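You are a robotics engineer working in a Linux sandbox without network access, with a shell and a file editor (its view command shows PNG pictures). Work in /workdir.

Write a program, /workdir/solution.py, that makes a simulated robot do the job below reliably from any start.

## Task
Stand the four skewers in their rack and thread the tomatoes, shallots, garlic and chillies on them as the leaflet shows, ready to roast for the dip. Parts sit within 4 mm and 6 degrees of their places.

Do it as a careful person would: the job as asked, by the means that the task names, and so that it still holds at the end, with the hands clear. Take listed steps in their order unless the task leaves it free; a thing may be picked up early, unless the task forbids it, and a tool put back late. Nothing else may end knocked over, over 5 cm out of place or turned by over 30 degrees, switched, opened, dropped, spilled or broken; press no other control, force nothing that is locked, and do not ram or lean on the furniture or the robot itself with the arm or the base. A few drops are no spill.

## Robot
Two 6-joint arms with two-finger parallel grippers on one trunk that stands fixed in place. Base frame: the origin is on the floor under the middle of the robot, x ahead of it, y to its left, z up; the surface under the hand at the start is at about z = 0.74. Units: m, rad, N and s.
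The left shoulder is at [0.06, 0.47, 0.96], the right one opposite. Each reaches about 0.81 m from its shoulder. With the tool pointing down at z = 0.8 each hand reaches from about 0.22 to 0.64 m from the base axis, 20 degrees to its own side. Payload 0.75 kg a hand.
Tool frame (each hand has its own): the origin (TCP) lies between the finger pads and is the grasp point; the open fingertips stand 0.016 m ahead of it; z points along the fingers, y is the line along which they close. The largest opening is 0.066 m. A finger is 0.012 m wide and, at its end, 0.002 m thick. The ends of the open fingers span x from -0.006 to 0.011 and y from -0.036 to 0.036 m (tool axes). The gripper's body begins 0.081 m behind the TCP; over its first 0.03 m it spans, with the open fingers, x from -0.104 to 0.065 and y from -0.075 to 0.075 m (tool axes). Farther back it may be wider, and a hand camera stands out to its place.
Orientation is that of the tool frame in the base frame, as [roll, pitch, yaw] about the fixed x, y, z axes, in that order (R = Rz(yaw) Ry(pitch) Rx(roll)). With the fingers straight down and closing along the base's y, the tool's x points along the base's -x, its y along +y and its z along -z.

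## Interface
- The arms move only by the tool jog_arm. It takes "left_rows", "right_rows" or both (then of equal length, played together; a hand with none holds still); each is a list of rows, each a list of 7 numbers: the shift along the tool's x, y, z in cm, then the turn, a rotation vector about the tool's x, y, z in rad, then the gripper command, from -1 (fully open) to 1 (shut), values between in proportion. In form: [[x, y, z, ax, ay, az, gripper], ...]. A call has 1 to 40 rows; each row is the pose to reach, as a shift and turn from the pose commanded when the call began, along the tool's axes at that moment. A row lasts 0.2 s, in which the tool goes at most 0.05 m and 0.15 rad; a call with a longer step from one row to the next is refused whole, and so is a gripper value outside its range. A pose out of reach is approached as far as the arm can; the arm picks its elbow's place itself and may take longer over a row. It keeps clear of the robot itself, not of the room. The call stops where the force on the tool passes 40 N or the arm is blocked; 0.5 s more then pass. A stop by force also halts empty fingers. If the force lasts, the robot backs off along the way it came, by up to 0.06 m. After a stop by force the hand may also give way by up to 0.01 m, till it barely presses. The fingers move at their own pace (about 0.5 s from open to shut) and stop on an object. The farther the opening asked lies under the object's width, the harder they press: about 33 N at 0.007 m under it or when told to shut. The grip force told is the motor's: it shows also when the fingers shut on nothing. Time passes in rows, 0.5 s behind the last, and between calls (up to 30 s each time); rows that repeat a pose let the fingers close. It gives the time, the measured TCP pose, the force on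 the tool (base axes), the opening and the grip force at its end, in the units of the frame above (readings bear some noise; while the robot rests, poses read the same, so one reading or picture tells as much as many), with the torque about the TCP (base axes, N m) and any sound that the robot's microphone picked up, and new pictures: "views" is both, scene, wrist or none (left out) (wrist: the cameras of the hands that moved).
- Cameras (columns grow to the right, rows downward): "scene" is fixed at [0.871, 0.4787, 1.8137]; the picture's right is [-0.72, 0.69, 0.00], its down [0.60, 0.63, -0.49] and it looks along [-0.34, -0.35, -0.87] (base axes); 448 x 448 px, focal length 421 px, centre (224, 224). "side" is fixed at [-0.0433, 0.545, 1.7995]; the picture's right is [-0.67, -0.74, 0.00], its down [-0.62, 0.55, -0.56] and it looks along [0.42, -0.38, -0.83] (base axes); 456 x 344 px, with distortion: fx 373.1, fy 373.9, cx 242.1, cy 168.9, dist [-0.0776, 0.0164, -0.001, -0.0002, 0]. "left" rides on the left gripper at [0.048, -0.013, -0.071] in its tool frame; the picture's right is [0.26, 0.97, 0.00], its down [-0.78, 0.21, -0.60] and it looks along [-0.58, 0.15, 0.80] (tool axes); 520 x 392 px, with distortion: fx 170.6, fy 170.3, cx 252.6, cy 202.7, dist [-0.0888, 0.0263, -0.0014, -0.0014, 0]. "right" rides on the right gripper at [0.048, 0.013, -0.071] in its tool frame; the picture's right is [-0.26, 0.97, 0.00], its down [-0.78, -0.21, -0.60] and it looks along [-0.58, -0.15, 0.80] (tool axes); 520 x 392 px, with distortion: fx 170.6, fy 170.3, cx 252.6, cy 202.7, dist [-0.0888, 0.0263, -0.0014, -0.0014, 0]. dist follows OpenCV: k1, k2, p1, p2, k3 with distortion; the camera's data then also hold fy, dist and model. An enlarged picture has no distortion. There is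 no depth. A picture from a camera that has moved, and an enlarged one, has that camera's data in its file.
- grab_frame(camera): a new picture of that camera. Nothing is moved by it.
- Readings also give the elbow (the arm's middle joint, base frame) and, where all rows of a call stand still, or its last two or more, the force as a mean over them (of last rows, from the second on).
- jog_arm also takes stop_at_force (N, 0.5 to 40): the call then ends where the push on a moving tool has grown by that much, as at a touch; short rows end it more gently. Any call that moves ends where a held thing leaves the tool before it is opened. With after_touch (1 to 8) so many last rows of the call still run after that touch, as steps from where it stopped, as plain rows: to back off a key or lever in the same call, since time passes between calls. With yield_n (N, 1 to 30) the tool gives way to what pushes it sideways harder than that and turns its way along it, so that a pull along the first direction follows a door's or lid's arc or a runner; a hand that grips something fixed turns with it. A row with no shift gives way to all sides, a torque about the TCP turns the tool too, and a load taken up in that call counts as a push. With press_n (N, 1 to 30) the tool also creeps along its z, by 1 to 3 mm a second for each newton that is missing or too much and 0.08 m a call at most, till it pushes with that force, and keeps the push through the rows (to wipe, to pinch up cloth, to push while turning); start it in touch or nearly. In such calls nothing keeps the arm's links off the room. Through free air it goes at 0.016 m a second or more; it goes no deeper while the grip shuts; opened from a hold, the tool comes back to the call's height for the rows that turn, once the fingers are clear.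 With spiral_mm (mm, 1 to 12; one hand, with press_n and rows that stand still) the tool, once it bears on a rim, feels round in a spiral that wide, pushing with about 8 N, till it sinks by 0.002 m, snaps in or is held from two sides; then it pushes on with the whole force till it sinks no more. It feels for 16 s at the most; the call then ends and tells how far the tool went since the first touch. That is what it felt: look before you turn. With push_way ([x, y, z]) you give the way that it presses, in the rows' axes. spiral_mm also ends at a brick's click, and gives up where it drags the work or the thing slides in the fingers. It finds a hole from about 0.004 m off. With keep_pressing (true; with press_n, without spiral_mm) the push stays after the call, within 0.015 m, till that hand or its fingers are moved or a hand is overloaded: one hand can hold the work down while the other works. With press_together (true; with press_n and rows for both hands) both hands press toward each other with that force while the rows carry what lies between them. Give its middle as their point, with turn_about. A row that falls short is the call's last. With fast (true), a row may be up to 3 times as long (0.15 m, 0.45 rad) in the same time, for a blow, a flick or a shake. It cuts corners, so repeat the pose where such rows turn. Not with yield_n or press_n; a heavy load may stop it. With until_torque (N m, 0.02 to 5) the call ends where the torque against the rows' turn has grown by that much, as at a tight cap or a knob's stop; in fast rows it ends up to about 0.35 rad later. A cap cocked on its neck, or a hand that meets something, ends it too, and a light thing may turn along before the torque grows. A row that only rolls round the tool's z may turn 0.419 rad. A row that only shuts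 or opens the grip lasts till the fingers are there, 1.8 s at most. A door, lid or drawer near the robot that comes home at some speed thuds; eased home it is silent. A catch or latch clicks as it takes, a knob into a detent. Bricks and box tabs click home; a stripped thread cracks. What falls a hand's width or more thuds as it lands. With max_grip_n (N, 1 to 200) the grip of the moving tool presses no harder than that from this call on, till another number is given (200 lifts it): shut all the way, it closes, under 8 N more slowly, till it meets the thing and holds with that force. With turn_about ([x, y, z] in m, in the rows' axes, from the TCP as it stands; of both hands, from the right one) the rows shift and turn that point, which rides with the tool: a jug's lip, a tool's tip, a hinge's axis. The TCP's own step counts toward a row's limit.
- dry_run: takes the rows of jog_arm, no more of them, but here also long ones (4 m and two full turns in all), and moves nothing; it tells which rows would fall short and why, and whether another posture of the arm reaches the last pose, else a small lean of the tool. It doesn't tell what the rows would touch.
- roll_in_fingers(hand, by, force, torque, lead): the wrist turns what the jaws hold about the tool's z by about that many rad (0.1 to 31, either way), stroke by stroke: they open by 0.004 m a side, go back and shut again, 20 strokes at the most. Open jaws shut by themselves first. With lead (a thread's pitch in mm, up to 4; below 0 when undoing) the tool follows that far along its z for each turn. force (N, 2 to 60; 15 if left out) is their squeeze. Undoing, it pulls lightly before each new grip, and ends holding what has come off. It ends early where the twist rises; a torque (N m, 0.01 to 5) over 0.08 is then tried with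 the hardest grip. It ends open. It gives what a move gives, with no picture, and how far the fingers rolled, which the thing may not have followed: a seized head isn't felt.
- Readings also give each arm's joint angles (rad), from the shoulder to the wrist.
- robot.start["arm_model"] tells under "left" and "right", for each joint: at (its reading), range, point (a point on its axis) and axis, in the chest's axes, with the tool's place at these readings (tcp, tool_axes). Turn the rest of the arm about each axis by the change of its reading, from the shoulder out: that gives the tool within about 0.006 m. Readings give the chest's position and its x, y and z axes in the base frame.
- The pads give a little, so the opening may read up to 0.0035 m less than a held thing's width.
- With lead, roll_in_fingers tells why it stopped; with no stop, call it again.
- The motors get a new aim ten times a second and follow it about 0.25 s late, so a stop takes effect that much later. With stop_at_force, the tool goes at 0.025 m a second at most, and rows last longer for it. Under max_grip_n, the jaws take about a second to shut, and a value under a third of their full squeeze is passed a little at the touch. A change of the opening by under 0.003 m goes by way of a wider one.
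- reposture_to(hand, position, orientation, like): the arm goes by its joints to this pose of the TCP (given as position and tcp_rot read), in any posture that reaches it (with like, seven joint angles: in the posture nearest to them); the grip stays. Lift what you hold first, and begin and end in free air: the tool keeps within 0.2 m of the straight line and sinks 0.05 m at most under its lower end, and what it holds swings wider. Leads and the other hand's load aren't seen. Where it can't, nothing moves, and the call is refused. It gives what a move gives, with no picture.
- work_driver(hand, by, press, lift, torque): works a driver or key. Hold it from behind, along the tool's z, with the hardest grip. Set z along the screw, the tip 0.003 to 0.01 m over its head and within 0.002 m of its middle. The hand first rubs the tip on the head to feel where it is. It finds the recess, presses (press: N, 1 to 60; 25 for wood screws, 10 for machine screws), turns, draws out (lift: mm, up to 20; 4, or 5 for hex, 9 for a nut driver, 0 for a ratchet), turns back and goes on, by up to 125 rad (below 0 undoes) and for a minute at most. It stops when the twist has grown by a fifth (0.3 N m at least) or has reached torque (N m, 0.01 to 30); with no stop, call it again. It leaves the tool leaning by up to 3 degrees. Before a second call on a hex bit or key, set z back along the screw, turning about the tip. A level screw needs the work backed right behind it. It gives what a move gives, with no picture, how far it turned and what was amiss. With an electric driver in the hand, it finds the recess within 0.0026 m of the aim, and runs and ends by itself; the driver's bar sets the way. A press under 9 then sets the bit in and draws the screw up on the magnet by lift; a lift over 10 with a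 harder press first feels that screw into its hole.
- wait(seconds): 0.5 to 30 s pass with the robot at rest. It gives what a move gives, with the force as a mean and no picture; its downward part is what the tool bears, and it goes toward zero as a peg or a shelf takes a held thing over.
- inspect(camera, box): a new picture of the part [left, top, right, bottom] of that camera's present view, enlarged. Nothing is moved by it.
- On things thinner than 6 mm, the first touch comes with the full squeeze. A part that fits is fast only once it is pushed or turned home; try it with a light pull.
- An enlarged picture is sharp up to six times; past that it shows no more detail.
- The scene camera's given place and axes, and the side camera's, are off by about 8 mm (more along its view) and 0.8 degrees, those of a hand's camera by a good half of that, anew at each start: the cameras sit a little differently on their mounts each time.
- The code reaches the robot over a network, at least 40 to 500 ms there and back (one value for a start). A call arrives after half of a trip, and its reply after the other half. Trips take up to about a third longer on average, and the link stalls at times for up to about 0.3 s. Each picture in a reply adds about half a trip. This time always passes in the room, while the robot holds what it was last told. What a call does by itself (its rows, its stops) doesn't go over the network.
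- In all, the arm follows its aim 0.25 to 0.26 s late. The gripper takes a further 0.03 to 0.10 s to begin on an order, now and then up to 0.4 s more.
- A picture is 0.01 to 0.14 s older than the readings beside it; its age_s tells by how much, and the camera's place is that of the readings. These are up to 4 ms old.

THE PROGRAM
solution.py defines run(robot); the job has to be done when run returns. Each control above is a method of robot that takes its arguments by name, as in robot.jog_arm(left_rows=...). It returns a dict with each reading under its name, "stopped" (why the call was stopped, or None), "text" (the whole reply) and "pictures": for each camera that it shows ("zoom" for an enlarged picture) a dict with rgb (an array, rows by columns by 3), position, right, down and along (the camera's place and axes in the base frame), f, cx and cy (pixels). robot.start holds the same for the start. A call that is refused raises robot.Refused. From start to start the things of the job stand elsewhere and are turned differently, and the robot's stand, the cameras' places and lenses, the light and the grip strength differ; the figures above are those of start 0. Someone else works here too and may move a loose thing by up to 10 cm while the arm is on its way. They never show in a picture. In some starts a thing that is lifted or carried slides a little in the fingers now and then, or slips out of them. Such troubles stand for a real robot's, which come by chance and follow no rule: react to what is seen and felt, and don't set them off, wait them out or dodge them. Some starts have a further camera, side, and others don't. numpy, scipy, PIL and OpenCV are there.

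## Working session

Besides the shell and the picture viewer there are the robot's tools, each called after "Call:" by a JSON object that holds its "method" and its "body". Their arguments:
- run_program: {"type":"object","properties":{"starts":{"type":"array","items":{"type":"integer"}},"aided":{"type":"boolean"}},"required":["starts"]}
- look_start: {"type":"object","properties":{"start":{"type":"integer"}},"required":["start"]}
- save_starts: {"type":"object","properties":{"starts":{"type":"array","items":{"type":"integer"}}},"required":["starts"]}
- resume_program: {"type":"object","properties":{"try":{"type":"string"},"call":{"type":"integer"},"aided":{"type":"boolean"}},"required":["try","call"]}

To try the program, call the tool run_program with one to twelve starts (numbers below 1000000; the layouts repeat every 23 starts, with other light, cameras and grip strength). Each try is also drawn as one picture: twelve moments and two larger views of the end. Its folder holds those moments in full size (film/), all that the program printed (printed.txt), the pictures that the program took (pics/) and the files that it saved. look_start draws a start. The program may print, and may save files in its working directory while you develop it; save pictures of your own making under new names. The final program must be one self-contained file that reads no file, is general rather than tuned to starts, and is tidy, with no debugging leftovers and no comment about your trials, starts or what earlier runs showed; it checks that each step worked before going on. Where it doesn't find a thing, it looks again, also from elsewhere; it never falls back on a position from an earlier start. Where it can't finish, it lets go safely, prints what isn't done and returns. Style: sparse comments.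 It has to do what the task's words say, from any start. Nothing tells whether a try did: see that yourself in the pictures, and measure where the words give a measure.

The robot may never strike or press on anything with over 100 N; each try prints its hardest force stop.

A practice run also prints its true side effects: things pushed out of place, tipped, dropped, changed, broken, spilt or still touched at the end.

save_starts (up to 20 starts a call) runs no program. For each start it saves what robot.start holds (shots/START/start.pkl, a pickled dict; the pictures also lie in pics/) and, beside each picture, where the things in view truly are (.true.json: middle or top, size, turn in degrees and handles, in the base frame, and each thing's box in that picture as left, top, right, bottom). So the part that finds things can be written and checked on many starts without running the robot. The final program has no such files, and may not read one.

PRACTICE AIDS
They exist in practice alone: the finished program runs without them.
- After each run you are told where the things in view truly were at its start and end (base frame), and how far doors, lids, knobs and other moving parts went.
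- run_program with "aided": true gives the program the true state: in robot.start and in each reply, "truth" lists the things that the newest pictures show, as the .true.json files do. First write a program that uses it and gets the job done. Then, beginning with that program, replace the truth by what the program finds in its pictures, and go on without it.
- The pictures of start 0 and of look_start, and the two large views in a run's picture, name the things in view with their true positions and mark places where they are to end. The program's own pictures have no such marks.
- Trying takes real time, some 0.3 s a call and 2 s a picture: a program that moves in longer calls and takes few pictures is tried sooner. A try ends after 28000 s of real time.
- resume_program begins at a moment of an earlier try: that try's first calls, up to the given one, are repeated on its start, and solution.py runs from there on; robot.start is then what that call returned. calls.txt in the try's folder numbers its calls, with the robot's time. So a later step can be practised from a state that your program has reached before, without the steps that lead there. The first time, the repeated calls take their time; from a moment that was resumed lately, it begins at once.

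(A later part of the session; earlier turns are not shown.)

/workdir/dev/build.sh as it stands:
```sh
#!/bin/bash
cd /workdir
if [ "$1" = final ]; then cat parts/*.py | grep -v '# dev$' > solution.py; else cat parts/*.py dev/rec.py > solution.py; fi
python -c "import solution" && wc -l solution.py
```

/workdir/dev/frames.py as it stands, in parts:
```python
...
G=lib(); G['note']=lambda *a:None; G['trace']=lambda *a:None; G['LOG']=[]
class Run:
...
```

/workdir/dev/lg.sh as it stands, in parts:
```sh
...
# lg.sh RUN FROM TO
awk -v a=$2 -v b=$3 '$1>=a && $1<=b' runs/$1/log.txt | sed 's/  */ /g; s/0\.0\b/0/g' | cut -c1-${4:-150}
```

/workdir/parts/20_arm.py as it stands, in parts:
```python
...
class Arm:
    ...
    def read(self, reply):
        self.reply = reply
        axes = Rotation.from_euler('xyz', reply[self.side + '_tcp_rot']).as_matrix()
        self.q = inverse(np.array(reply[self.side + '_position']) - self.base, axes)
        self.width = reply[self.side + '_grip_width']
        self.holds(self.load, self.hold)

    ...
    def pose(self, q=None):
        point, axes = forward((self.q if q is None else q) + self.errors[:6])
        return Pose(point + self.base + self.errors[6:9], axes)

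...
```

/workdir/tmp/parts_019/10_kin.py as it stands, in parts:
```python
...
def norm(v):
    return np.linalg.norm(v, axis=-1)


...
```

Call:
{"method": "run_program", "body": {"starts": [3,6,8,10,15,16], "aided": true}}

```text
start 3: the program ran to its end; ended at 709 s after 360 calls; force stops 0; side effects: none; picture: runs/020_start3/film.png
truly, at the start (base frame, m): skewer rack middle [0.507, 0.032, 0.756], turned -90.0 degrees; skewer middle [0.519, -0.221, 0.826], turned -93.0 degrees; skewer middle [0.516, -0.281, 0.826], turned -93.0 degrees; skewer middle [0.513, -0.341, 0.826], turned -93.0 degrees; skewer middle [0.51, -0.401, 0.826], turned -93.0 degrees; small tomato middle [0.587, 0.385, 0.761], turned -38.0 degrees; small tomato middle [0.335, 0.344, 0.761], turned 33.0 degrees; small tomato middle [0.55, 0.262, 0.762], turned 116.0 degrees; small tomato middle [0.52, 0.52, 0.758], turned 45.0 degrees; shallot middle [0.429, 0.182, 0.753], turned -94.0 degrees; shallot middle [0.364, 0.185, 0.753], turned 5.0 degrees; shallot middle [0.721, 0.298, 0.753], turned 121.0 degrees; shallot middle [0.613, 0.068, 0.753], turned 122.0 degrees; garlic clove middle [0.332, 0.417, 0.753], turned 147.0 degrees; garlic clove middle [0.659, 0.455, 0.748], turned 177.0 degrees; garlic clove middle [0.416, 0.562, 0.748], turned 82.0 degrees
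truly, at the end (base frame, m): skewer rack middle [0.507, 0.032, 0.756], turned -90.0 degrees; skewer middle [0.519, -0.22, 0.826], turned -93.0 degrees; skewer middle [0.516, -0.28, 0.826], turned -93.0 degrees; skewer middle [0.513, -0.34, 0.826], turned -93.0 degrees; skewer middle [0.51, -0.4, 0.826], turned -93.0 degrees; small tomato middle [0.587, 0.385, 0.761], turned -38.0 degrees; small tomato middle [0.335, 0.344, 0.761], turned 33.0 degrees; small tomato middle [0.55, 0.262, 0.762], turned 116.0 degrees; small tomato middle [0.52, 0.52, 0.758], turned 45.0 degrees; shallot middle [0.429, 0.182, 0.753], turned -94.0 degrees; shallot middle [0.364, 0.185, 0.753], turned 5.0 degrees; shallot middle [0.721, 0.298, 0.753], turned 121.0 degrees; shallot middle [0.613, 0.068, 0.753], turned 122.0 degrees; garlic clove middle [0.389, -0.288, 0.753], turned -9.0 degrees; garlic clove middle [0.659, 0.455, 0.748], turned 177.0 degrees; garlic clove middle [0.416, 0.562, 0.748], turned 82.0 degrees
| rim c . moved | c sideNO sideNO sideOK upNO upOK | g sideNO sideNO sideNO sideOK upNO sideNO sideNO

start 6: the program ran to its end; ended at 584 s after 294 calls; force stops 0; side effects: none; picture: runs/020_start6/film.png
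truly, at the start (base frame, m): skewer rack middle [0.542, 0.049, 0.756], turned -92.0 degrees; skewer middle [0.587, -0.195, 0.826], turned -91.0 degrees; skewer middle [0.586, -0.255, 0.826], turned -91.0 degrees; skewer middle [0.584, -0.315, 0.826], turned -91.0 degrees; skewer middle [0.583, -0.375, 0.826], turned -91.0 degrees; small tomato middle [0.544, 0.459, 0.761], turned 153.0 degrees; small tomato middle [0.602, 0.591, 0.756], turned 1.0 degrees; small tomato middle [0.627, 0.454, 0.761], turned -132.0 degrees; small tomato middle [0.687, 0.21, 0.756], turned -34.0 degrees; shallot middle [0.551, 0.371, 0.758], turned -88.0 degrees; shallot middle [0.655, 0.115, 0.753], turned 27.0 degrees; shallot middle [0.386, 0.1, 0.753], turned 69.0 degrees; shallot middle [0.531, 0.302, 0.758], turned 96.0 degrees; garlic clove middle [0.345, -0.02, 0.748], turned -114.0 degrees; garlic clove middle [0.447, 0.084, 0.748], turned -158.0 degrees; garlic clove middle [0.333, 0.125, 0.748], turned -132.0 degrees
truly, at the end (base frame, m): skewer rack middle [0.542, 0.049, 0.756], turned -92.0 degrees; skewer middle [0.589, -0.196, 0.826], turned -91.0 degrees; skewer middle [0.587, -0.256, 0.826], turned -91.0 degrees; skewer middle [0.586, -0.316, 0.826], turned -91.0 degrees; skewer middle [0.585, -0.376, 0.826], turned -91.0 degrees; small tomato middle [0.546, 0.456, 0.761], turned 153.0 degrees; small tomato middle [0.602, 0.591, 0.756], turned 1.0 degrees; small tomato middle [0.628, 0.452, 0.761], turned -132.0 degrees; small tomato middle [0.687, 0.21, 0.756], turned -34.0 degrees; shallot middle [0.553, 0.368, 0.758], turned -88.0 degrees; shallot middle [0.655, 0.115, 0.753], turned 27.0 degrees; shallot middle [0.386, 0.1, 0.753], turned 69.0 degrees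; shallot middle [0.532, 0.3, 0.758], turned 96.0 degrees; garlic clove middle [0.345, -0.02, 0.748], turned -114.0 degrees; garlic clove middle [0.447, 0.084, 0.748], turned -158.0 degrees; garlic clove middle [0.372, 0.032, 0.748], turned 68.0 degrees
| rim g T . T . moved | c sideNO sideNO sideNO sideNO | g sideNO sideNO sideNO sideNO

start 8: the program ran to its end; ended at 702 s after 376 calls; force stops 0; side effects: none; picture: runs/020_start8/film.png
truly, at the start (base frame, m): skewer rack middle [0.477, 0.15, 0.756], turned -90.0 degrees; skewer middle [0.527, -0.08, 0.826], turned -90.0 degrees; skewer middle [0.527, -0.14, 0.826], turned -90.0 degrees; skewer middle [0.527, -0.2, 0.826], turned -90.0 degrees; skewer middle [0.527, -0.26, 0.826], turned -90.0 degrees; small tomato middle [0.368, 0.642, 0.756], turned -39.0 degrees; small tomato middle [0.597, 0.309, 0.756], turned 149.0 degrees; small tomato middle [0.357, 0.485, 0.761], turned 161.0 degrees; small tomato middle [0.597, 0.462, 0.761], turned -18.0 degrees; shallot middle [0.578, 0.691, 0.753], turned -174.0 degrees; shallot middle [0.419, 0.47, 0.758], turned -102.0 degrees; shallot middle [0.509, 0.662, 0.753], turned -159.0 degrees; shallot middle [0.31, 0.212, 0.753], turned 104.0 degrees; garlic clove middle [0.388, 0.31, 0.748], turned 171.0 degrees; garlic clove middle [0.292, 0.038, 0.748], turned 42.0 degrees; garlic clove middle [0.592, 0.082, 0.748], turned 76.0 degrees
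truly, at the end (base frame, m): skewer rack middle [0.477, 0.15, 0.756], turned -90.0 degrees; skewer middle [0.527, -0.079, 0.826], turned -90.0 degrees; skewer middle [0.527, -0.139, 0.826], turned -90.0 degrees; skewer middle [0.526, -0.199, 0.826], turned -90.0 degrees; skewer middle [0.526, -0.259, 0.826], turned -90.0 degrees; small tomato middle [0.368, 0.642, 0.756], turned -39.0 degrees; small tomato middle [0.597, 0.309, 0.756], turned 149.0 degrees; small tomato middle [0.357, 0.485, 0.761], turned 161.0 degrees; small tomato middle [0.597, 0.462, 0.761], turned -18.0 degrees; shallot middle [0.578, 0.691, 0.753], turned -174.0 degrees; shallot middle [0.419, 0.47, 0.758], turned -102.0 degrees; shallot middle [0.509, 0.662, 0.753], turned -159.0 degrees; shallot middle [0.31, 0.212, 0.753], turned 104.0 degrees; garlic clove middle [0.329, 0.007, 0.748], turned 139.0 degrees; garlic clove middle [0.292, 0.038, 0.748], turned 42.0 degrees; garlic clove middle [0.592, 0.082, 0.748], turned 76.0 degrees
| rim c T T T T T T | c sideOK upNO upNO upNO upNO upNO upNO | g sideOK T upOK

start 10: the program ran to its end; ended at 613 s after 290 calls; force stops 0; side effects: none; picture: runs/020_start10/film.png
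truly, at the start (base frame, m): skewer rack middle [0.612, 0.042, 0.756], turned -177.0 degrees; skewer middle [0.631, -0.219, 0.826], turned -95.0 degrees; skewer middle [0.626, -0.278, 0.826], turned -95.0 degrees; skewer middle [0.62, -0.338, 0.826], turned -95.0 degrees; skewer middle [0.615, -0.398, 0.826], turned -95.0 degrees; small tomato middle [0.514, 0.297, 0.761], turned -59.0 degrees; small tomato middle [0.408, 0.421, 0.761], turned -67.0 degrees; small tomato middle [0.676, 0.154, 0.756], turned -139.0 degrees; small tomato middle [0.57, 0.161, 0.756], turned -66.0 degrees; shallot middle [0.416, 0.022, 0.753], turned 123.0 degrees; shallot middle [0.433, 0.142, 0.753], turned -4.0 degrees; shallot middle [0.507, 0.167, 0.753], turned -169.0 degrees; shallot middle [0.527, 0.433, 0.758], turned 79.0 degrees; garlic clove middle [0.61, 0.319, 0.753], turned 52.0 degrees; garlic clove middle [0.735, 0.282, 0.748], turned -118.0 degrees; garlic clove middle [0.587, 0.498, 0.748], turned -108.0 degrees
truly, at the end (base frame, m): skewer rack middle [0.612, 0.042, 0.756], turned -177.0 degrees; skewer middle [0.633, -0.21, 0.826], turned -97.0 degrees; skewer middle [0.627, -0.27, 0.826], turned -95.0 degrees; skewer middle [0.623, -0.329, 0.826], turned -94.0 degrees; skewer middle [0.618, -0.389, 0.826], turned -94.0 degrees; small tomato middle [0.514, 0.297, 0.761], turned -59.0 degrees; small tomato middle [0.408, 0.421, 0.761], turned -67.0 degrees; small tomato middle [0.676, 0.154, 0.756], turned -139.0 degrees; small tomato middle [0.57, 0.161, 0.756], turned -66.0 degrees; shallot middle [0.416, 0.022, 0.753], turned 123.0 degrees; shallot middle [0.433, 0.142, 0.753], turned -4.0 degrees; shallot middle [0.507, 0.167, 0.753], turned -169.0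 degrees; shallot middle [0.527, 0.433, 0.758], turned 79.0 degrees; garlic clove middle [0.61, 0.319, 0.753], turned 52.0 degrees; garlic clove middle [0.735, 0.282, 0.748], turned -118.0 degrees; garlic clove middle [0.587, 0.498, 0.748], turned -108.0 degrees
| rim c T T T T T . T | c sideNO T sideNO | g sideNO sideNO sideNO sideNO

start 15: the program ran to its end; ended at 652 s after 324 calls; force stops 0; side effects: none; picture: runs/020_start15/film.png
truly, at the start (base frame, m): skewer rack middle [0.477, -0.011, 0.756], turned -104.0 degrees; skewer middle [0.545, -0.237, 0.826], turned -92.0 degrees; skewer middle [0.543, -0.297, 0.826], turned -92.0 degrees; skewer middle [0.542, -0.357, 0.826], turned -92.0 degrees; skewer middle [0.54, -0.417, 0.826], turned -92.0 degrees; small tomato middle [0.348, 0.075, 0.756], turned 2.0 degrees; small tomato middle [0.6, 0.359, 0.761], turned -3.0 degrees; small tomato middle [0.581, 0.418, 0.761], turned -109.0 degrees; small tomato middle [0.33, 0.5, 0.756], turned -126.0 degrees; shallot middle [0.38, 0.218, 0.758], turned -64.0 degrees; shallot middle [0.563, 0.291, 0.758], turned -58.0 degrees; shallot middle [0.675, 0.185, 0.753], turned -150.0 degrees; shallot middle [0.505, 0.308, 0.758], turned 28.0 degrees; garlic clove middle [0.54, 0.522, 0.748], turned 86.0 degrees; garlic clove middle [0.287, 0.027, 0.748], turned 114.0 degrees; garlic clove middle [0.303, 0.227, 0.753], turned 74.0 degrees
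truly, at the end (base frame, m): skewer rack middle [0.477, -0.011, 0.756], turned -104.0 degrees; skewer middle [0.545, -0.237, 0.826], turned -91.0 degrees; skewer middle [0.543, -0.297, 0.826], turned -91.0 degrees; skewer middle [0.542, -0.357, 0.826], turned -91.0 degrees; skewer middle [0.54, -0.417, 0.826], turned -91.0 degrees; small tomato middle [0.348, 0.075, 0.756], turned 2.0 degrees; small tomato middle [0.599, 0.359, 0.761], turned -3.0 degrees; small tomato middle [0.58, 0.418, 0.761], turned -110.0 degrees; small tomato middle [0.33, 0.5, 0.756], turned -126.0 degrees; shallot middle [0.446, 0.235, 0.758], turned -66.0 degrees; shallot middle [0.562, 0.291, 0.758], turned -58.0 degrees; shallot middle [0.675, 0.185, 0.753], turned -150.0 degrees; shallot middle [0.504, 0.308, 0.758], turned 28.0 degrees; garlic clove middle [0.403, 0.322, 0.753], turned 98.0 degrees; garlic clove middle [0.287, 0.027, 0.748], turned 114.0 degrees; garlic clove middle [0.346, -0.002, 0.748], turned -1.0 degrees
| rim g . moved | c T upNO upNO upNO upNO upNO | g sideNO sideNO sideNO sideNO

start 16: the program ran to its end; ended at 543 s after 256 calls; force stops 0; side effects: none; picture: runs/020_start16/film.png
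truly, at the start (base frame, m): skewer rack middle [0.488, 0.135, 0.756], turned -95.0 degrees; skewer middle [0.522, -0.104, 0.826], turned -80.0 degrees; skewer middle [0.533, -0.163, 0.826], turned -80.0 degrees; skewer middle [0.543, -0.223, 0.826], turned -80.0 degrees; skewer middle [0.554, -0.282, 0.826], turned -80.0 degrees; small tomato middle [0.325, 0.447, 0.761], turned 114.0 degrees; small tomato middle [0.512, 0.642, 0.756], turned 84.0 degrees; small tomato middle [0.662, 0.463, 0.756], turned -145.0 degrees; small tomato middle [0.596, 0.279, 0.756], turned 175.0 degrees; shallot middle [0.381, 0.286, 0.753], turned 27.0 degrees; shallot middle [0.524, 0.582, 0.758], turned 59.0 degrees; shallot middle [0.621, 0.083, 0.753], turned 174.0 degrees; shallot middle [0.608, 0.147, 0.753], turned -136.0 degrees; garlic clove middle [0.3, 0.058, 0.748], turned -88.0 degrees; garlic clove middle [0.287, 0.271, 0.748], turned 16.0 degrees; garlic clove middle [0.583, 0.364, 0.753], turned 4.0 degrees
truly, at the end (base frame, m): skewer rack middle [0.488, 0.135, 0.756], turned -95.0 degrees; skewer middle [0.523, -0.104, 0.826], turned -80.0 degrees; skewer middle [0.533, -0.163, 0.826], turned -80.0 degrees; skewer middle [0.544, -0.222, 0.826], turned -80.0 degrees; skewer middle [0.554, -0.281, 0.826], turned -80.0 degrees; small tomato middle [0.325, 0.447, 0.761], turned 114.0 degrees; small tomato middle [0.512, 0.642, 0.756], turned 84.0 degrees; small tomato middle [0.662, 0.463, 0.756], turned -145.0 degrees; small tomato middle [0.596, 0.279, 0.756], turned 175.0 degrees; shallot middle [0.381, 0.286, 0.753], turned 27.0 degrees; shallot middle [0.524, 0.582, 0.758], turned 59.0 degrees; shallot middle [0.621, 0.083, 0.753], turned 174.0 degrees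; shallot middle [0.608, 0.147, 0.753], turned -136.0 degrees; garlic clove middle [0.3, 0.058, 0.748], turned -88.0 degrees; garlic clove middle [0.424, -0.239, 0.756], turned -177.0 degrees; garlic clove middle [0.36, 0.002, 0.748], turned 20.0 degrees
| rim c . moved | rim g . moved | c sideOK upOK | g sideNO sideNO sideNO T
```

```bash
cd /workdir && for s in 6 8 10; do echo == $s; grep -v 'slot\|stock\|survey\|~spot\|~tipped' runs/020_start$s/log.txt | head -$((s==6?13:14)) | sed 's/  */ /g' | cut -c1-120; done; echo; for s in 3 6 8 10 15 16; do grep 'righting\|RESULT' runs/020_start$s/log.txt | sed 's/  */ /g' | awk '/righting/{printf "%s %s %s %s ", $1,$3,$4,$5} /RESULT/{print $3,$NF}' | tr '\n' ';'; echo; done
```

```text
== 6
70 garlic [0.406 0.512 0.748] None left 0.281 high 7.6 60.9
81 shut 1.9 16.7 21.9 [0.5 -0.3 2.4]
82 ~grasp garlic 0.93/59 (0.9 0.9) x1.013 [0.2 0.5 0.1] [-2.1 1.8 1.7]
84 TROUBLE stopped in row 3 (left hand): the held thing left the tool; the commanded pose is now the measured one
88 found garlic [0.407 0.512 0.751]
88 garlic [0.407 0.512 0.751] None left 0 high 7.6 155.6
90 garlic [0.405 0.513 0.751] None left 3.3 high 7.6 159.5
98 TROUBLE the fingers did not get down to the garlic
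100 garlic [0.406 0.514 0.748] None left 1.8 high 7.6 174.4
108 shut -0.147 17.5 21.9 [0.373 -0.0566 -0.0414]
109 ~grasp garlic 0.87/58 (0.8 0.9) x0.999 [-0.2 0.3 0] [-1.0 0.7 0.2]
113 ~load garlic 0.98/58 (1.0 1.0) x1.000 [0.2 0.1 -0.4] [-0.3 -0.1 0.5]
122 chilli [0.308 -0.392 0.747] None right 0.365 1.0 220.9
== 8
70 chilli [0.393 -0.0334 0.749] None right 0.189 high 7.6 93.7
80 TROUBLE stopped in row 6 (right hand): the held thing left the tool; the commanded pose is now the measured one
82 chilli [0.394 -0.0331 0.747] None right 2.3 high 7.6 135.6
91 shut 0.243 0 17.7 [1.1 0.9 1.0]
91 TROUBLE the fingers missed the chilli
93 chilli [0.394 -0.0322 0.747] None right 2.3 high 7.6 150.6
102 shut 1.3 0 17.7 [0.8 0.3 2.1]
102 TROUBLE the fingers missed the chilli
104 chilli [0.394 -0.0325 0.747] None right 2.3 high 7.6 166.5
115 TROUBLE stopped in row 5 (right hand): the held thing left the tool; the commanded pose is now the measured one
117 chilli [0.395 -0.0318 0.746] None right 2.3 high 7.6 183.6
126 shut 1.4 0 17.7 [1.1 0.2 2.5]
126 TROUBLE the fingers missed the chilli
128 chilli [0.395 -0.0306 0.746] None right 2.4 high 7.6 199.3
== 10
70 chilli [0.557 -0.445 0.749] None right 19.9 high 8.0 99.9
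79 shut 1.1 0 17.7 [1.5 0.3 2.3]
79 TROUBLE the fingers missed the chilli
81 chilli [0.557 -0.446 0.752] None right 18.9 high 8.0 148.2
90 shut 2.9 0 17.7 [2.5 0.8 4.5]
90 TROUBLE the fingers missed the chilli
92 chilli [0.557 -0.445 0.752] None right 10.9 high 7.9 170.8
102 TROUBLE the fingers did not get down to the chilli
104 chilli [0.559 -0.444 0.752] None right 20.6 high 8.0 199.0
116 shut 3.5 0 17.7 [3.3 0.3 5.3]
116 TROUBLE the fingers missed the chilli
118 chilli [0.558 -0.444 0.753] None right 18.6 high 8.0 229.8
126 TROUBLE the fingers did not get down to the chilli
128 chilli [0.559 -0.443 0.752] None right 18.6 high 8.0 250.5

101 [0.0 54.0 36.2] chilli NO;122 [0.0 48.0 42.7] chilli NO;144 [0.0 48.0 42.8] chilli OK;168 [-10.0 -48.0 44.5] chilli NO;194 [-10.0 -48.0 45.0] chilli OK;216 [-5.0 36.0 55.0] garlic NO;236 [0.0 -48.0 41.9] garlic NO;258 [0.0 -54.0 36.1] garlic NO;280 [0.0 -54.0 36.7] garlic OK;302 [0.0 54.0 37.0] garlic NO;325 [0.0 -54.0 37.9] garlic NO;348 [0.0 -54.0 37.5] garlic NO;
132 [0.0 54.0 35.2] chilli NO;152 [0.0 54.0 37.4] chilli NO;172 [0.0 54.0 37.6] chilli NO;192 [0.0 54.0 37.5] chilli NO;216 [0.0 -48.0 42.1] garlic NO;236 [15.0 48.0 42.7] garlic NO;259 [0.0 -54.0 35.6] garlic NO;282 [0.0 -48.0 41.4] garlic NO;
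152 [0.0 54.0 33.9] chilli OK;174 [0.0 54.0 37.0] chilli NO;196 [5.0 54.0 35.0] chilli NO;222 [0.0 54.0 36.2] chilli NO;245 [5.0 48.0 43.2] chilli NO;267 [5.0 48.0 43.5] chilli NO;289 [5.0 54.0 37.3] chilli NO;315 [-5.0 48.0 42.5] garlic OK;339 [5.0 36.0 53.7] 365 [-5.0 48.0 41.8] garlic OK;
156 [30.0 -42.0 48.2] chilli NO;192 [25.0 -42.0 48.4] chilli NO;215 [0.0 -54.0 36.3] garlic NO;235 [0.0 -54.0 35.8] garlic NO;256 [0.0 -54.0 35.7] garlic NO;279 [0.0 48.0 42.1] garlic NO;
102 [5.0 54.0 39.9] 132 [0.0 48.0 41.8] chilli NO;155 [5.0 48.0 42.8] chilli NO;179 [-5.0 -54.0 36.6] chilli NO;202 [5.0 48.0 41.3] chilli NO;225 [5.0 48.0 41.1] chilli NO;249 [0.0 -54.0 35.9] garlic NO;270 [0.0 -54.0 35.8] garlic NO;291 [0.0 -54.0 36.0] garlic NO;313 [0.0 -54.0 35.8] garlic NO;
123 [0.0 -54.0 37.4] chilli OK;146 [-10.0 -48.0 43.6] chilli OK;169 [0.0 54.0 36.8] garlic NO;193 [0.0 54.0 35.6] garlic NO;216 [0.0 -54.0 36.7] garlic NO;237 [0.0 54.0 35.8] 
```

```bash
cd /workdir && cat > tmp/t51.py <<'E'
import sys; sys.path.insert(0,'/workdir/dev')
from frames import *
def go(d,k0,n=10):
    r=Run(d); print(d,k0); first=None
    for k in range(k0+1,k0+n):
        name,kw,rep=r.calls[k]
        if name!='jog_arm' or 'set_upright' not in kw['_by']: continue
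        side='left' if 'left_rows' in kw else 'right'; a=r.arms[side]; a.read(rep); p,ax=a.pose()
        g=min((t for t in rep['truth'] if 'garlic' in t['name']),key=lambda t:np.linalg.norm(t['centre']-p))
        if first is None: u=-G['unit'](ax[:,2]*[1,1,0]); first=np.array(g['centre'])
        print('  ',k,kw['_by'][2][:6],'tcp back %.1f z %.1f'%((p-first)@u*1000,p[2]*1000-740),'lean %.0f'%np.degrees(np.arcsin(abs(ax[2,1]))),'w %.1f'%(a.width*1000),'| piece back %.0f z %.0f tilt %d'%((g['centre']-first)@u*1000,g['centre'][2]*1000-740,g['tilt']),'F',np.array(rep[side+'_contact_force']).round(0))
for a in sys.argv[1:]: d,k=a.split(':'); go(d,int(k))
E
python3 tmp/t51.py 020_start16:169 020_start15:249 020_start8:315 020_start3:302
```

```text
020_start16 169
   170 travel tcp back 12.9 z 62.0 lean 54 w 19.2 | piece back 0 z 53 tilt 54 F [-5. 14.  4.]
   171 move tcp back 12.5 z 21.2 lean 54 w 19.2 | piece back -1 z 12 tilt 54 F [-5. 13.  4.]
   172 move tcp back 11.3 z 20.9 lean 54 w 19.2 | piece back -2 z 11 tilt 54 F [-5. 16.  8.]
   173 move tcp back 11.2 z 20.7 lean 54 w 19.1 | piece back -2 z 11 tilt 54 F [-1. -0.  6.]
   174 move tcp back 10.7 z 24.3 lean 54 w 22.9 | piece back -12 z 8 tilt 0 F [  5. -17.  -9.]
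   175 move tcp back 15.7 z 22.2 lean 54 w 22.3 | piece back -12 z 8 tilt 0 F [ 0. 10.  8.]
   176 move tcp back 25.2 z 25.0 lean 54 w 28.3 | piece back -12 z 8 tilt 0 F [  4. -14.  -8.]
   177 move tcp back 51.4 z 44.4 lean 54 w 39.4 | piece back -12 z 8 tilt 0 F [  4. -17.  -8.]
   178 move tcp back 51.3 z 64.5 lean 54 w 39.4 | piece back -12 z 8 tilt 0 F [  3. -16.  -7.]
020_start15 249
   250 travel tcp back 9.0 z 112.5 lean 8 w 19.0 | piece back 0 z 105 tilt 46 F [ 8. -5. -6.]
   251 travel tcp back 142.0 z 72.0 lean 54 w 19.0 | piece back 139 z 65 tilt 54 F [-0. -0.  4.]
   252 move tcp back 139.5 z 28.7 lean 54 w 19.0 | piece back 137 z 21 tilt 54 F [-4.  3.  7.]
   253 move tcp back 140.6 z 25.0 lean 54 w 19.0 | piece back 138 z 17 tilt 54 F [-5.  3.  7.]
   254 move tcp back 139.4 z 27.7 lean 54 w 22.1 | piece back 128 z 13 tilt 0 F [ 0. -1. -8.]
   255 move tcp back 145.0 z 27.5 lean 54 w 22.1 | piece back 128 z 13 tilt 0 F [ 4. -3.  3.]
   256 move tcp back 150.2 z 28.0 lean 54 w 28.2 | piece back 128 z 13 tilt 0 F [  4.  -5. -10.]
   257 move tcp back 168.2 z 45.9 lean 54 w 39.1 | piece back 128 z 13 tilt 0 F [  4.  -3. -10.]
   258 move tcp back 168.8 z 69.8 lean 54 w 39.1 | piece back 128 z 13 tilt 0 F [  4.  -7. -11.]
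020_start8 315
   316 travel tcp back 8.1 z 109.2 lean 47 w 19.2 | piece back 0 z 98 tilt 46 F [-4.  6.  3.]
   317 travel tcp back -4.8 z 62.6 lean 48 w 19.2 | piece back -13 z 52 tilt 47 F [-7.  8.  5.]
   318 move tcp back -3.3 z 23.3 lean 48 w 19.2 | piece back -11 z 12 tilt 47 F [-6.  6.  5.]
   319 move tcp back -4.6 z 21.7 lean 48 w 19.2 | piece back -12 z 11 tilt 48 F [-5.  6.  6.]
   320 move tcp back -4.9 z 21.7 lean 48 w 19.2 | piece back -12 z 11 tilt 48 F [-1.  3.  8.]
   321 move tcp back -4.9 z 23.8 lean 48 w 23.4 | piece back -12 z 11 tilt 48 F [ 4. -4. -7.]
   322 move tcp back 3.3 z 24.2 lean 48 w 23.4 | piece back -6 z 10 tilt 82 F [ 7. -8. -7.]
   323 move tcp back 10.1 z 25.4 lean 48 w 28.3 | piece back -6 z 10 tilt 85 F [ 6. -8. -7.]
   324 move tcp back 35.7 z 45.5 lean 48 w 39.2 | piece back -6 z 10 tilt 85 F [ 8. -6. -7.]
020_start3 302
   303 travel tcp back 13.9 z 72.7 lean 54 w 16.7 | piece back 0 z 65 tilt 37 F [-2. -0.  4.]
   304 move tcp back 13.8 z 27.7 lean 54 w 16.7 | piece back 0 z 20 tilt 37 F [-6.  0.  5.]
   305 move tcp back 12.9 z 24.4 lean 54 w 16.7 | piece back -1 z 17 tilt 36 F [-6. -1.  5.]
   306 move tcp back 12.4 z 26.7 lean 54 w 19.8 | piece back -30 z 13 tilt 180 F [ 6.  0. -7.]
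   307 move tcp back 18.7 z 25.9 lean 54 w 19.8 | piece back -30 z 13 tilt 180 F [-6.  1.  4.]
   308 move tcp back 26.0 z 29.2 lean 54 w 25.8 | piece back -30 z 13 tilt 180 F [ 6.  1. -8.]
   309 move tcp back 52.5 z 46.4 lean 54 w 36.9 | piece back -30 z 13 tilt 180 F [ 8.  1. -8.]
   310 move tcp back 52.7 z 69.9 lean 54 w 36.9 | piece back -30 z 13 tilt 180 F [ 5. -0. -7.]
   311 travel tcp back -26.7 z 87.0 lean 0 w 65.7 | piece back -30 z 13 tilt 180 F [ 1. -1. -5.]
```

```bash
cd /workdir && dev/build.sh && wc -l parts/*.py
```

```text
2304 solution.py
   106 parts/10_kin.py
   195 parts/20_arm.py
   289 parts/30_vision.py
    61 parts/40_models.py
    18 parts/41_shapes.py
    32 parts/42_fixtures.py
   162 parts/50_calib.py
   102 parts/55_layout.py
   152 parts/60_scene.py
   343 parts/70_plan.py
   788 parts/80_job.py
  2248 total
```

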